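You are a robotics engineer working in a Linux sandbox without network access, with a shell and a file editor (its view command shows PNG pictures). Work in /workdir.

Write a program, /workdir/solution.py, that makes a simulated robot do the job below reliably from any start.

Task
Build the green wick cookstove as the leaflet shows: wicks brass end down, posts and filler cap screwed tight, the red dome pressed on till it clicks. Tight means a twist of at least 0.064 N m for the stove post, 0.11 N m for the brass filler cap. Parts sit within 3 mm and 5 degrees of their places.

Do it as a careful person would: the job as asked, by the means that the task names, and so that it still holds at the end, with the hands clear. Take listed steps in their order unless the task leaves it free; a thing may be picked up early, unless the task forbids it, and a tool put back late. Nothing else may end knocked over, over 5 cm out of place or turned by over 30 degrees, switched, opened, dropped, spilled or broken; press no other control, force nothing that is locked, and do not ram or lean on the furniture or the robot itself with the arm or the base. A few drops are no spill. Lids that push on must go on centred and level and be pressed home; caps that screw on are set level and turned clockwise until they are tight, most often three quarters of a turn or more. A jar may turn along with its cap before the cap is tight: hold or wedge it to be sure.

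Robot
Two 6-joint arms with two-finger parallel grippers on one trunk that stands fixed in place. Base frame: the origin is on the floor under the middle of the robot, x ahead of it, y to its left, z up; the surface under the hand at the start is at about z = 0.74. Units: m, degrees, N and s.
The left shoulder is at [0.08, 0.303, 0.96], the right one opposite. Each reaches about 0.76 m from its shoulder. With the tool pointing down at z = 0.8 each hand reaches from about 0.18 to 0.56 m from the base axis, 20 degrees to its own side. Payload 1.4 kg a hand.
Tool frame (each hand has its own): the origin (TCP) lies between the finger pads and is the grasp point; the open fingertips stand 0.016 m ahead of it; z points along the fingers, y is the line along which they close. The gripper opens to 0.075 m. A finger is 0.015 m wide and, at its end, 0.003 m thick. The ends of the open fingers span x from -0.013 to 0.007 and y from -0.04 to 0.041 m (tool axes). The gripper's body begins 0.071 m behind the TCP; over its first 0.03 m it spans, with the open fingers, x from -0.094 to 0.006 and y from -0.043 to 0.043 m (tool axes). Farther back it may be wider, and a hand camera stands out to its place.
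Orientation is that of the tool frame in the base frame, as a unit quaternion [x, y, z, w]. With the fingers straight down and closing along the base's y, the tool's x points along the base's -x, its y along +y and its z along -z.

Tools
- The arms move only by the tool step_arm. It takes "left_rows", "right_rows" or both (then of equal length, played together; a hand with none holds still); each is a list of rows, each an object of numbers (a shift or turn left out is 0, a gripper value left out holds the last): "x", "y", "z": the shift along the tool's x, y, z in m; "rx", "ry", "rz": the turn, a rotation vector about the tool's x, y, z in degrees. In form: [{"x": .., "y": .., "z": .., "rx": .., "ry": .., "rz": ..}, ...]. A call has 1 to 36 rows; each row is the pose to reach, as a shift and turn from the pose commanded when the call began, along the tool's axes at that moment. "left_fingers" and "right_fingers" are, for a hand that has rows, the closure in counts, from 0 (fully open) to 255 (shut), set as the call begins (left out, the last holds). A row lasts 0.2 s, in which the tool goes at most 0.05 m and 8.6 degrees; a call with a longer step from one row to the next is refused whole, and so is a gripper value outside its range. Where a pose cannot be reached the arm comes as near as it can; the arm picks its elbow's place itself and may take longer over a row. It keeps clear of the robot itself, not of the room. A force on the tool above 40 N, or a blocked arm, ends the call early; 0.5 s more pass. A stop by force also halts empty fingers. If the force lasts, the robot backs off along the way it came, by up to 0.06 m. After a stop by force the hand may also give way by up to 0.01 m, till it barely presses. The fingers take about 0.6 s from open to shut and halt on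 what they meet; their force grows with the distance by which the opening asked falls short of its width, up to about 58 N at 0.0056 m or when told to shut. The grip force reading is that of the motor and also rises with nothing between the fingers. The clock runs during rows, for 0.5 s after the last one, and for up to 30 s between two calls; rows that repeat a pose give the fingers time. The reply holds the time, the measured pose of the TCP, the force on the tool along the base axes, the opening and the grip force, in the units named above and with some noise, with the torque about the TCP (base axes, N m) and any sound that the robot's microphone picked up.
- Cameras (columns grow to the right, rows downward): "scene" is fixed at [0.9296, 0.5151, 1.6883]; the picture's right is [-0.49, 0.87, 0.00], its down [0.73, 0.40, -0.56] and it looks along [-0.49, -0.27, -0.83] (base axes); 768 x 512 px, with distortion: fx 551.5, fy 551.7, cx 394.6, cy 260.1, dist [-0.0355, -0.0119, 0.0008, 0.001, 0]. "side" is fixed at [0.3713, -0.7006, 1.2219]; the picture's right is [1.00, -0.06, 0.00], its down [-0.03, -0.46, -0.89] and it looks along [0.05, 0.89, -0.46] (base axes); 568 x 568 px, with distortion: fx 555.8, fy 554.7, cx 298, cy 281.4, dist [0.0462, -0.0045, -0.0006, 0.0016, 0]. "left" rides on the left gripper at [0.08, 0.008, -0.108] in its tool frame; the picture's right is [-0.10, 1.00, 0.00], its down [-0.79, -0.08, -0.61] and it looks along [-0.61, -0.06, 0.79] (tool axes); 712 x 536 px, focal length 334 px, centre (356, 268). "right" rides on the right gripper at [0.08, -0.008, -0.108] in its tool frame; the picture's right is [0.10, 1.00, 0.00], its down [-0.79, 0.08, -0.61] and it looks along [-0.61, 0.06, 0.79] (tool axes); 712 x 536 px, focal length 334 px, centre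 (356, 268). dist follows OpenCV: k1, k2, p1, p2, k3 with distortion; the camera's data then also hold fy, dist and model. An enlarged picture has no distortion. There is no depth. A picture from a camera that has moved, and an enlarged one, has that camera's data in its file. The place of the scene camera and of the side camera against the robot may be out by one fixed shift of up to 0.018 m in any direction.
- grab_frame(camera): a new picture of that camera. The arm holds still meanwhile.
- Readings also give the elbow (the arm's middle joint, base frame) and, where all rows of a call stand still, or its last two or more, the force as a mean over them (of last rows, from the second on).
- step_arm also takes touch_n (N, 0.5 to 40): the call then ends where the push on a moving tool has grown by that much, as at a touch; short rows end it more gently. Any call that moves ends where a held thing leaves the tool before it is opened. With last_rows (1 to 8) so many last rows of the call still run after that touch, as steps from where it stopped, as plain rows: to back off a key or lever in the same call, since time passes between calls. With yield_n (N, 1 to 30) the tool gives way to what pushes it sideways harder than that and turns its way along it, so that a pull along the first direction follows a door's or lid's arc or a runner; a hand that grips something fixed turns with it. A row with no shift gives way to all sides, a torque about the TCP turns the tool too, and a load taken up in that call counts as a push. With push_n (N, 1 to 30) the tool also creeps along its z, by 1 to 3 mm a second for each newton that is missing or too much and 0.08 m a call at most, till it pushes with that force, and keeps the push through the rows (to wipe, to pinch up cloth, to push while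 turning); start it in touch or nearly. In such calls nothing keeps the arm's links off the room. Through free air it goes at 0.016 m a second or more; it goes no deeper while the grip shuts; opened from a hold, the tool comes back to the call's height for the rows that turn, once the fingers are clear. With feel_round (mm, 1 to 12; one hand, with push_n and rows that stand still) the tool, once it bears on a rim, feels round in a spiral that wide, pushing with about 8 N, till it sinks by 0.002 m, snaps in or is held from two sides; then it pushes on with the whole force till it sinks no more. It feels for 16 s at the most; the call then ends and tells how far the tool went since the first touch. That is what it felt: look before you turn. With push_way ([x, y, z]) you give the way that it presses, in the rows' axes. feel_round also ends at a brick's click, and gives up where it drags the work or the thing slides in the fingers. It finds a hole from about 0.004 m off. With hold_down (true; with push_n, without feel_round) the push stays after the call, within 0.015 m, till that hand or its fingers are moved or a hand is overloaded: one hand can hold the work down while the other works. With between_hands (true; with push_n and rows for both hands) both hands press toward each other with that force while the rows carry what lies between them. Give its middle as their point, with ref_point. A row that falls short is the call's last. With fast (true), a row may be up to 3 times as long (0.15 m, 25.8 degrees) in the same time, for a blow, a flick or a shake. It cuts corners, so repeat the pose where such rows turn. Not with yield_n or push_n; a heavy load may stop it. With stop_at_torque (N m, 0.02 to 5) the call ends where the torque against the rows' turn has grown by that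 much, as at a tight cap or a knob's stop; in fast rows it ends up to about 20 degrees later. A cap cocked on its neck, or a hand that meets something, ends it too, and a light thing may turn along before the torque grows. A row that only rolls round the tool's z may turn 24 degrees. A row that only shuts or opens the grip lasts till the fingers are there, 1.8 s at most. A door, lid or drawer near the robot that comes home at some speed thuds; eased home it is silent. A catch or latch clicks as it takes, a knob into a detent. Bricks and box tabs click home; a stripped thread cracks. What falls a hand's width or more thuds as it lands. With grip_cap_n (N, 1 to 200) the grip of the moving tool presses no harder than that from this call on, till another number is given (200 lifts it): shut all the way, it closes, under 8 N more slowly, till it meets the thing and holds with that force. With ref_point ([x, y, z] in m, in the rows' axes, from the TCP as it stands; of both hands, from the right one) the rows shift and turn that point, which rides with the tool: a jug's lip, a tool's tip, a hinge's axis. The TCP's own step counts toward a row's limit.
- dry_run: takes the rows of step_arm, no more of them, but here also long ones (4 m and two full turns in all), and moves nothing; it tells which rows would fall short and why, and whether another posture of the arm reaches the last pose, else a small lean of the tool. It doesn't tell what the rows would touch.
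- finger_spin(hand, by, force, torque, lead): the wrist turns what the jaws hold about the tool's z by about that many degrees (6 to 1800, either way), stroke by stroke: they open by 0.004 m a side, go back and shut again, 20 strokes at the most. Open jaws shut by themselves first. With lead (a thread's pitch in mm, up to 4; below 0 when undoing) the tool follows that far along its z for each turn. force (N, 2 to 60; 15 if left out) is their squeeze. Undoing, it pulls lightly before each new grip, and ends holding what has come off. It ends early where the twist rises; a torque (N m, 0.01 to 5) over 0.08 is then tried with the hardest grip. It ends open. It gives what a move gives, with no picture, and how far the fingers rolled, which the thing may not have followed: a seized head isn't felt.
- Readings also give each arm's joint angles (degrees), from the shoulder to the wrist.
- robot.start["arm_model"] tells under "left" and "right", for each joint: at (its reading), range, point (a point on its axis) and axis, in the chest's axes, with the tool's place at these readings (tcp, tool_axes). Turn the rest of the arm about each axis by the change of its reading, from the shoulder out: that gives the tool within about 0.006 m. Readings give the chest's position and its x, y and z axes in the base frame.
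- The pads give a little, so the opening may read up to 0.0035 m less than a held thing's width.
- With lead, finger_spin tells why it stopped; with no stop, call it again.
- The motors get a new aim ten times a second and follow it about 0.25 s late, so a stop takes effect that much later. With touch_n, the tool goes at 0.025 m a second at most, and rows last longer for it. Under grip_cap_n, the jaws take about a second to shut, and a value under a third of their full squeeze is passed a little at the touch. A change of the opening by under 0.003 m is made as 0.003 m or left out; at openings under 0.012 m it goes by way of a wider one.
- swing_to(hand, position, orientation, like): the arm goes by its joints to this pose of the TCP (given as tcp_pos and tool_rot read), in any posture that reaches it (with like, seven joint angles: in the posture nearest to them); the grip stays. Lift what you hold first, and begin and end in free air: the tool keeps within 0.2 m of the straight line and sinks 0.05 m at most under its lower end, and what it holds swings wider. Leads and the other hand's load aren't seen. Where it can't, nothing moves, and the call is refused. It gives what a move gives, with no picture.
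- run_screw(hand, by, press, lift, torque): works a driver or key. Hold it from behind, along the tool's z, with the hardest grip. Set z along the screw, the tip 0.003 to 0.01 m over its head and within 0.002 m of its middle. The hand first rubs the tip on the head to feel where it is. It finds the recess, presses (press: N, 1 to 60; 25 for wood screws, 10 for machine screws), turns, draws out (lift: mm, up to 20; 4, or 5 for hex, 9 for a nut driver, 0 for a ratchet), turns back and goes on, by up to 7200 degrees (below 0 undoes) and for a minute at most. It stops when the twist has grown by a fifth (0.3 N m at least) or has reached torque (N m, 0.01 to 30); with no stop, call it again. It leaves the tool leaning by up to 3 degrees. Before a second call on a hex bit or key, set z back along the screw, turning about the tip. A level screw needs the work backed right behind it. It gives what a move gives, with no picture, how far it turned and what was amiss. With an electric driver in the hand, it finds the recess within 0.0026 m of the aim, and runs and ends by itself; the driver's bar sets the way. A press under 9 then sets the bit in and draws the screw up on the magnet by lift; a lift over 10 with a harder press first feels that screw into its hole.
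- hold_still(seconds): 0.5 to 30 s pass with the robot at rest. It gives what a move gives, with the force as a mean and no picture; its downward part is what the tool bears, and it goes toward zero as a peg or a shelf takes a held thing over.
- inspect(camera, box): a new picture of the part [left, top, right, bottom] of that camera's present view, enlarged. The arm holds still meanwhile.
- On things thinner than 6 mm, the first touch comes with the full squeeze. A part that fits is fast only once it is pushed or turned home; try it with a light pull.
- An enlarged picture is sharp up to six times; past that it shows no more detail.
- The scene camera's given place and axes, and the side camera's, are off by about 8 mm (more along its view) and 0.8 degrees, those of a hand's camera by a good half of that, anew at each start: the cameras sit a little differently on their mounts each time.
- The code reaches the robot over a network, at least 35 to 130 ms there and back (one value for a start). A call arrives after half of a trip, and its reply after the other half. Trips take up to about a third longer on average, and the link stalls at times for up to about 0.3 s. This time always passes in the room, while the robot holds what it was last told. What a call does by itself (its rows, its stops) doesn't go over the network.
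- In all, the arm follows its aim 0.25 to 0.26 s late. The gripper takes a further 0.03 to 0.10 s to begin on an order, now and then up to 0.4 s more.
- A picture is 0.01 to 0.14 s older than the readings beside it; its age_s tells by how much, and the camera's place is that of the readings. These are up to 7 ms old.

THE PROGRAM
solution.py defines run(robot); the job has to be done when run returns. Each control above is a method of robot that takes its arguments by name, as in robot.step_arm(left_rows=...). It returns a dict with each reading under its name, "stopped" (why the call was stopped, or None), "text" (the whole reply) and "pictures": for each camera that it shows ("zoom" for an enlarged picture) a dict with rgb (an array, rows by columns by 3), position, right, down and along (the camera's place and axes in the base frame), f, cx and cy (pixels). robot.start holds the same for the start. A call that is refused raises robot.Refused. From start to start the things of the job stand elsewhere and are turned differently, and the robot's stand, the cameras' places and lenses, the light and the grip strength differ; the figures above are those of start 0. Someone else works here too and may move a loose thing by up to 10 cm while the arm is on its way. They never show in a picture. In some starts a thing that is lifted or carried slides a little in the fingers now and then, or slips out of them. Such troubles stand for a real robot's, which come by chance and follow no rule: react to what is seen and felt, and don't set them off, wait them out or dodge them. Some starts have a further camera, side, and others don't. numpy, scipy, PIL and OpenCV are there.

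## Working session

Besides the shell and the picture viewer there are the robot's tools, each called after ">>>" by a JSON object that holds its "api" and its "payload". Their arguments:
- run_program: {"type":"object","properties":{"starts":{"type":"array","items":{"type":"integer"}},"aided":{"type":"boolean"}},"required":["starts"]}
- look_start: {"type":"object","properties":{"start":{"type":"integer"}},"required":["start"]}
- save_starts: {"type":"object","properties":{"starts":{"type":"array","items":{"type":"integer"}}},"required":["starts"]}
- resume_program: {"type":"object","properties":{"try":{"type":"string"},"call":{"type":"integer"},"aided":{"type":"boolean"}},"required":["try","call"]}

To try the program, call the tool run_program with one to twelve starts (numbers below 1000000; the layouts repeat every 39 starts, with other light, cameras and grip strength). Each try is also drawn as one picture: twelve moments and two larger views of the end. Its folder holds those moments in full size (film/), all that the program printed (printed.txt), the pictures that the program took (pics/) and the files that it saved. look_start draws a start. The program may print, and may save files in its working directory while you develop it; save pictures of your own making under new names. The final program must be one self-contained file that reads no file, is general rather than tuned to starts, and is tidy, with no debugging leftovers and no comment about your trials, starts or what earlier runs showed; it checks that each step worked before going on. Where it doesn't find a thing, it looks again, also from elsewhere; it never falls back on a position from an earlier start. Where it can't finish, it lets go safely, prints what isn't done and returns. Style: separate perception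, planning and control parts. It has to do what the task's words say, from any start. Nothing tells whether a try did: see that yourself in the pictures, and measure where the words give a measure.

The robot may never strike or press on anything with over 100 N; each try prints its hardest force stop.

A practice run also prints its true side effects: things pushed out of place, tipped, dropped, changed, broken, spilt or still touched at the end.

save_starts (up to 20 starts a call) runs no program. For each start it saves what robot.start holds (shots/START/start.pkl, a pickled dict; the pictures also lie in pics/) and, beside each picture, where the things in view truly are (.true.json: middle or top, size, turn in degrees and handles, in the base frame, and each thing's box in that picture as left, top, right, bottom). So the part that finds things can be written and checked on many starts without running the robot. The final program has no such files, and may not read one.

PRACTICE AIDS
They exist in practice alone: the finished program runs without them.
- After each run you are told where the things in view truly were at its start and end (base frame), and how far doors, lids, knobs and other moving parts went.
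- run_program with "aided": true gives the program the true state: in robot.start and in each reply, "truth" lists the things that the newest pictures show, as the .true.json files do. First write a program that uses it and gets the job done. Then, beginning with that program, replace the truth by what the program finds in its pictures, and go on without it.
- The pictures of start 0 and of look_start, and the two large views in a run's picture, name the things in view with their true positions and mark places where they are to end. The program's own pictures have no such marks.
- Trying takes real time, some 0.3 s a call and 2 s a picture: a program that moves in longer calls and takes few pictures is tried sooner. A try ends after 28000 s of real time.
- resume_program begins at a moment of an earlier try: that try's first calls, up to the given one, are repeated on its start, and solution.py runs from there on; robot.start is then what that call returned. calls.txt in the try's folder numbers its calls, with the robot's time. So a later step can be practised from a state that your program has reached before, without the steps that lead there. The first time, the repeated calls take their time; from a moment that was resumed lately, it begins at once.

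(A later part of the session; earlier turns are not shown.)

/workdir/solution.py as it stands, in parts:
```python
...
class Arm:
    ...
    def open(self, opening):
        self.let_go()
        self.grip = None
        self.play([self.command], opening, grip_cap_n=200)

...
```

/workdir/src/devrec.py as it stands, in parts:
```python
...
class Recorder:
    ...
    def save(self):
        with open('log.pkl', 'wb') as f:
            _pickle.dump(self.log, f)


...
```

View /workdir/v/end047.png

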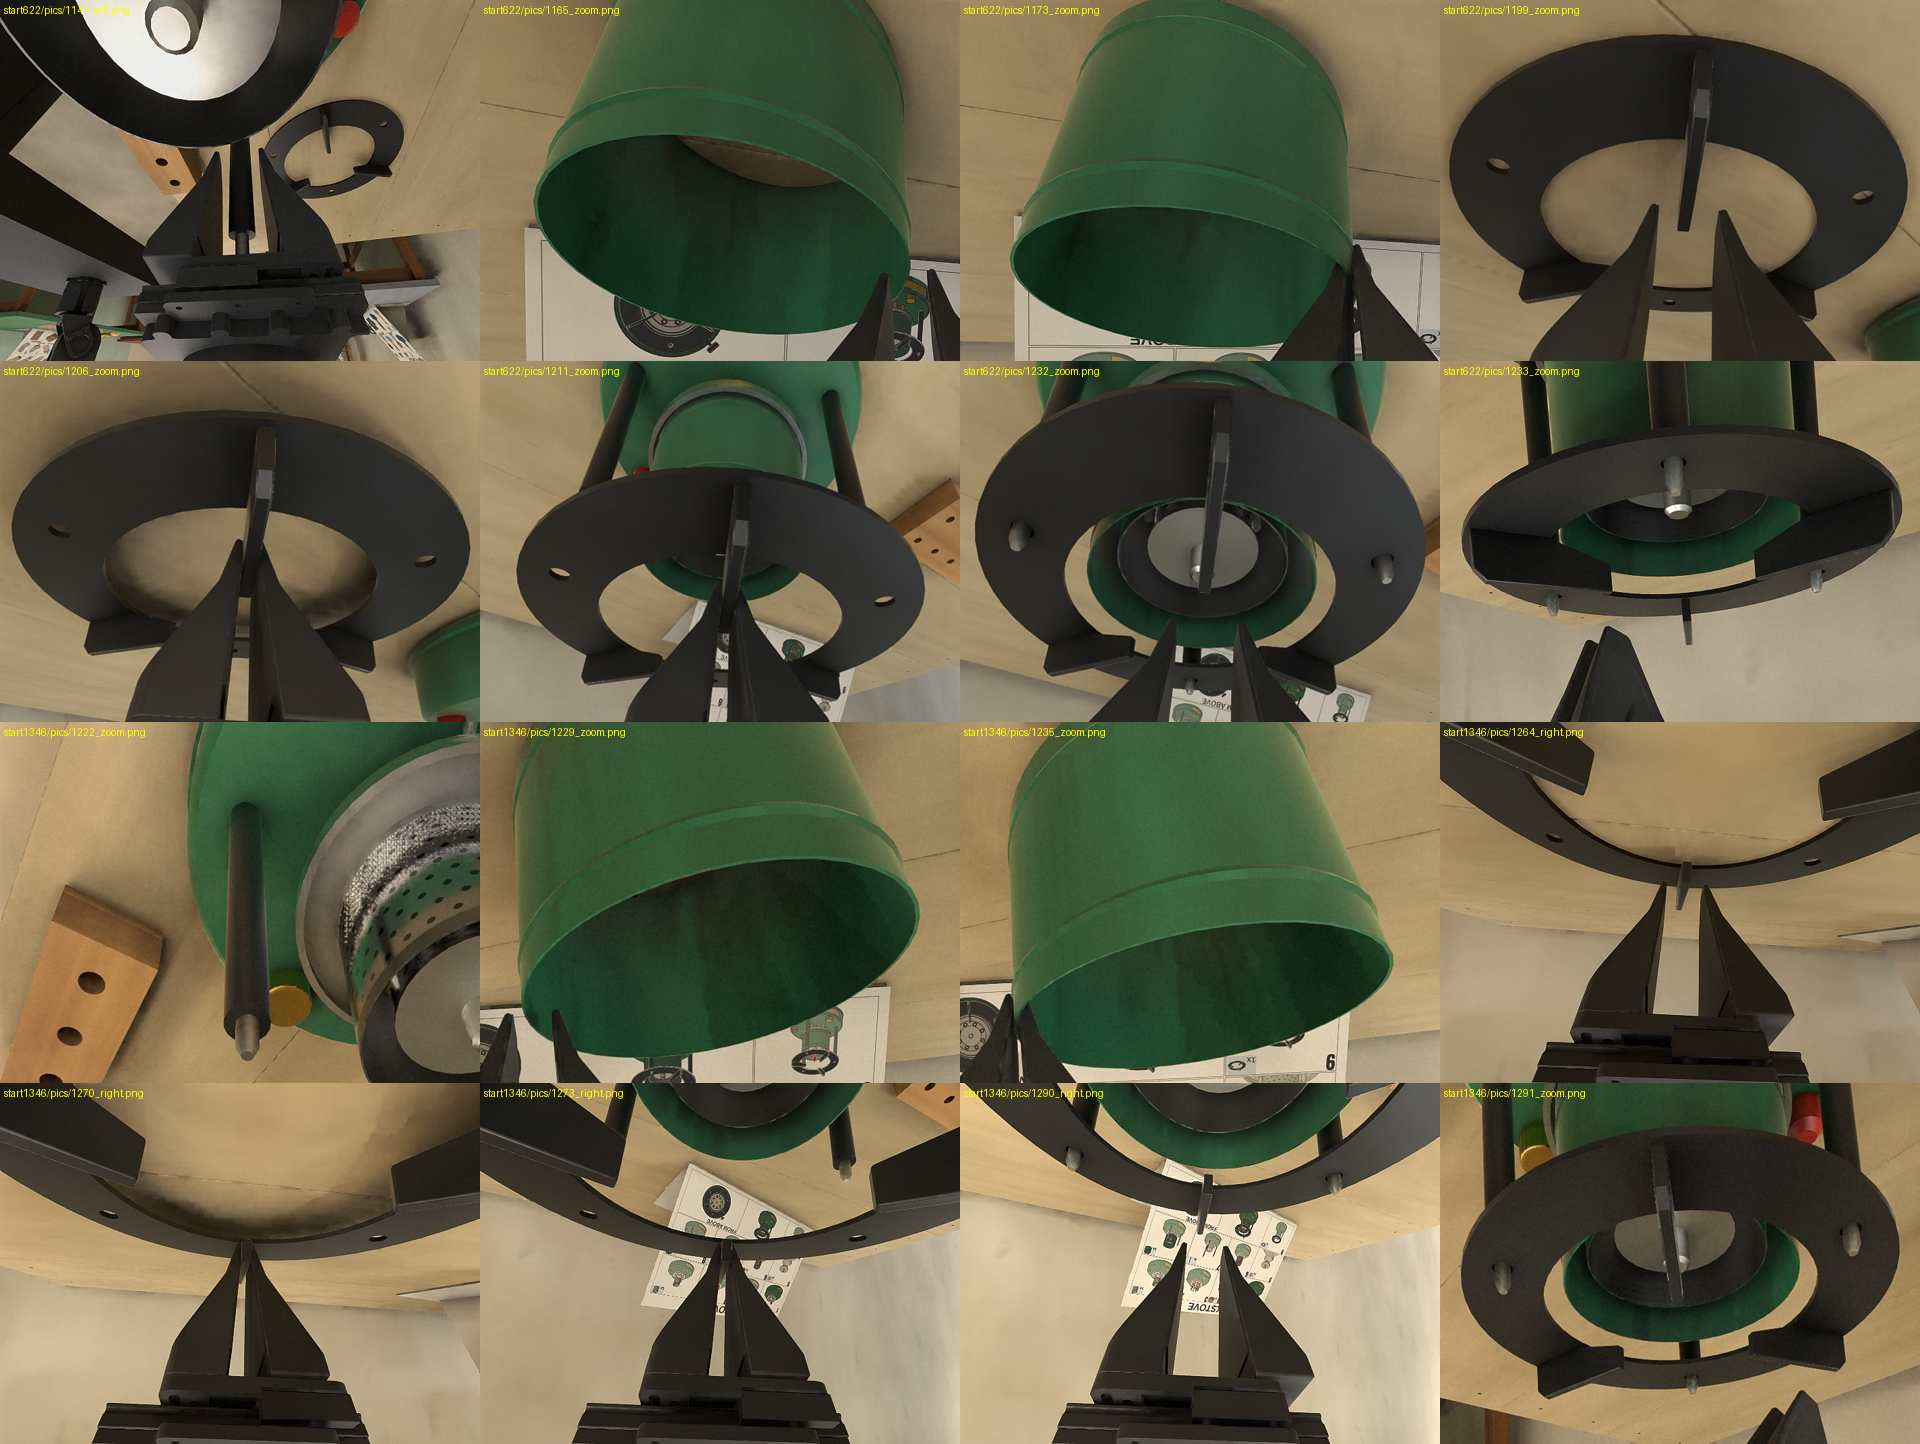

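```bash
cd /workdir && cmp solution.py runs/047_start622/solution.py && echo "solution.py is the file that ran"; python - <<'E'
import glob,os
from PIL import Image,ImageDraw
fs=sorted(glob.glob('runs/047_start622/pics/*.png'),key=lambda f:int(os.path.basename(f).split('_')[0]))
calls={int(l.split()[0]):float(l.split()[1]) for l in open('runs/047_start622/calls.txt') if l.split() and l.split()[0].isdigit()}
sel=[f for f in fs if 380<calls.get(int(os.path.basename(f).split('_')[0])-58,0)<470]
sel=sel[::max(1,len(sel)//12)][:12]
W,H=480,361
m=Image.new('RGB',(W*4,H*3))
for k,f in enumerate(sel):
    im=Image.open(f).convert('RGB').resize((W,H)); ImageDraw.Draw(im).text((4,4),os.path.basename(f),fill=(255,255,0)); m.paste(im,(k%4*W,k//4*H))
m.save('v/cap622.png')
E
pkill -f mv.py
```

```text
solution.py is the file that ran
```

View /workdir/v/cap622.png

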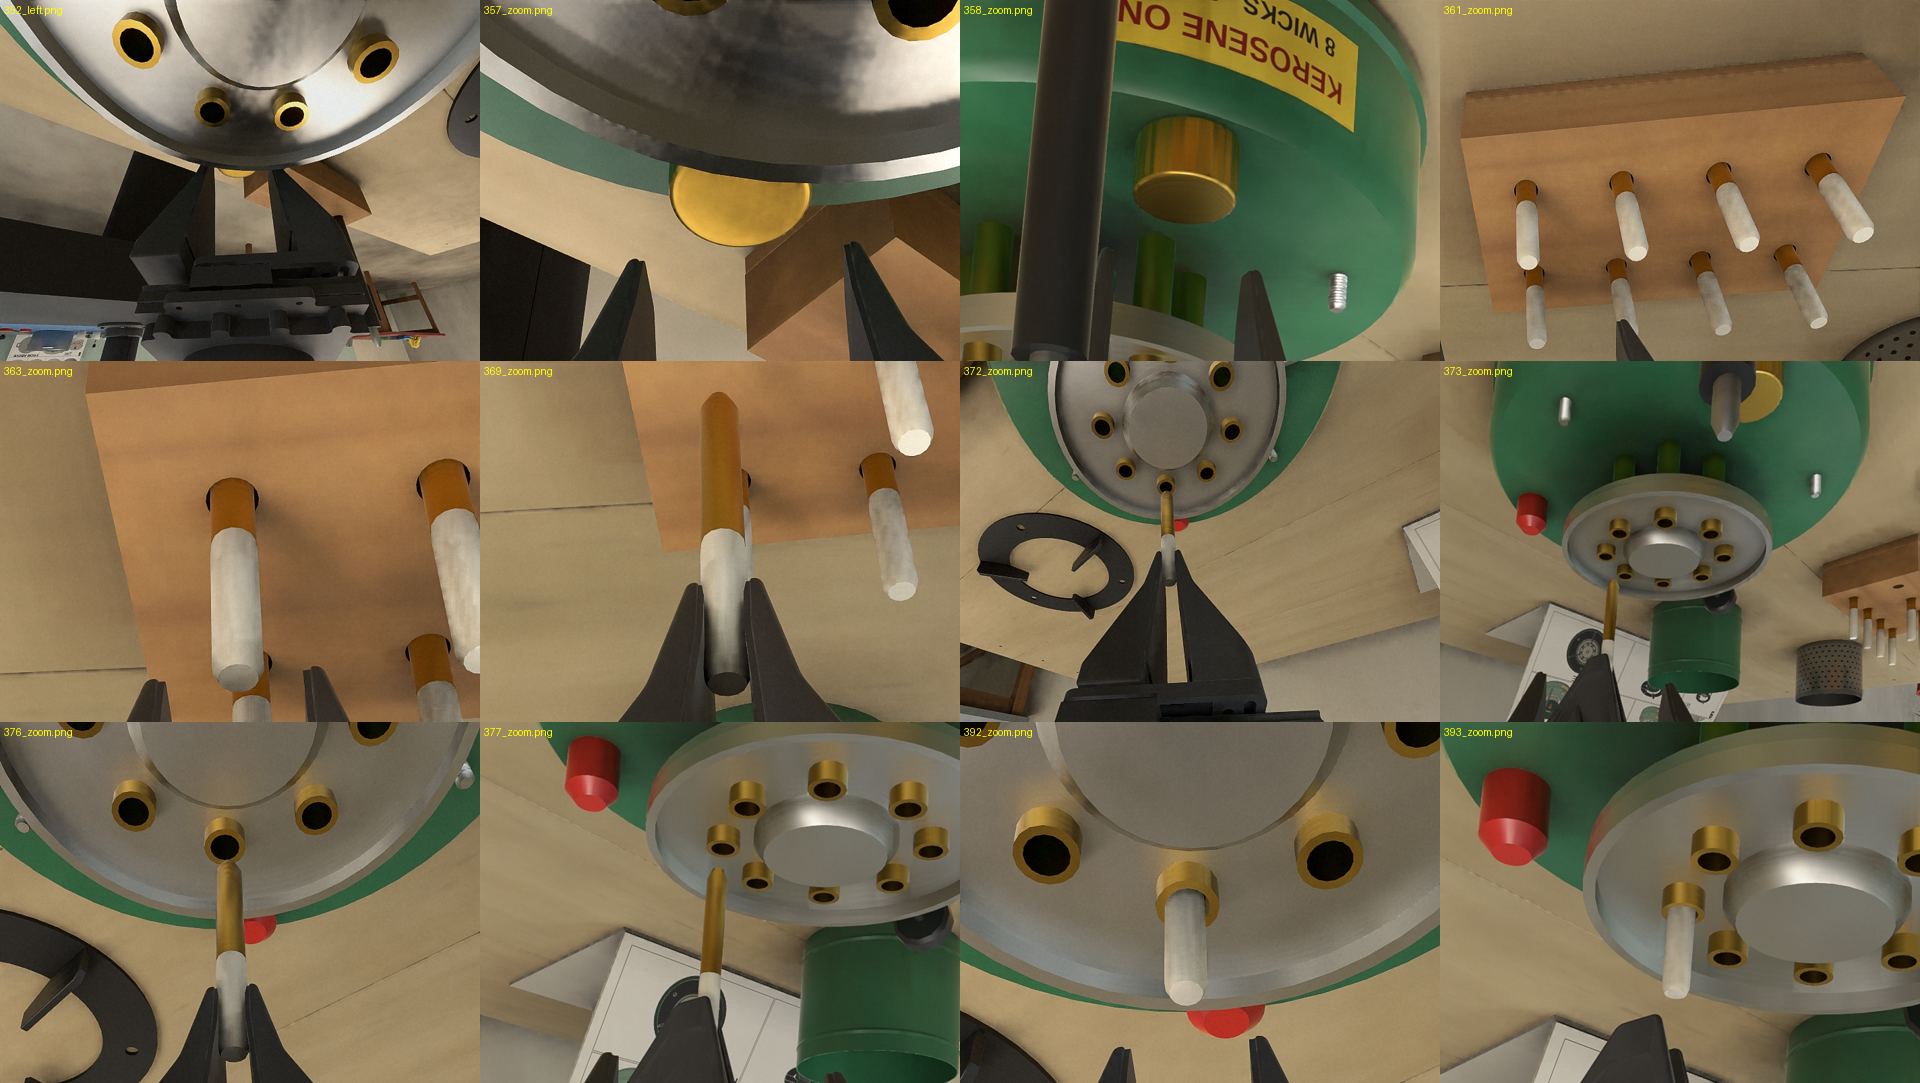

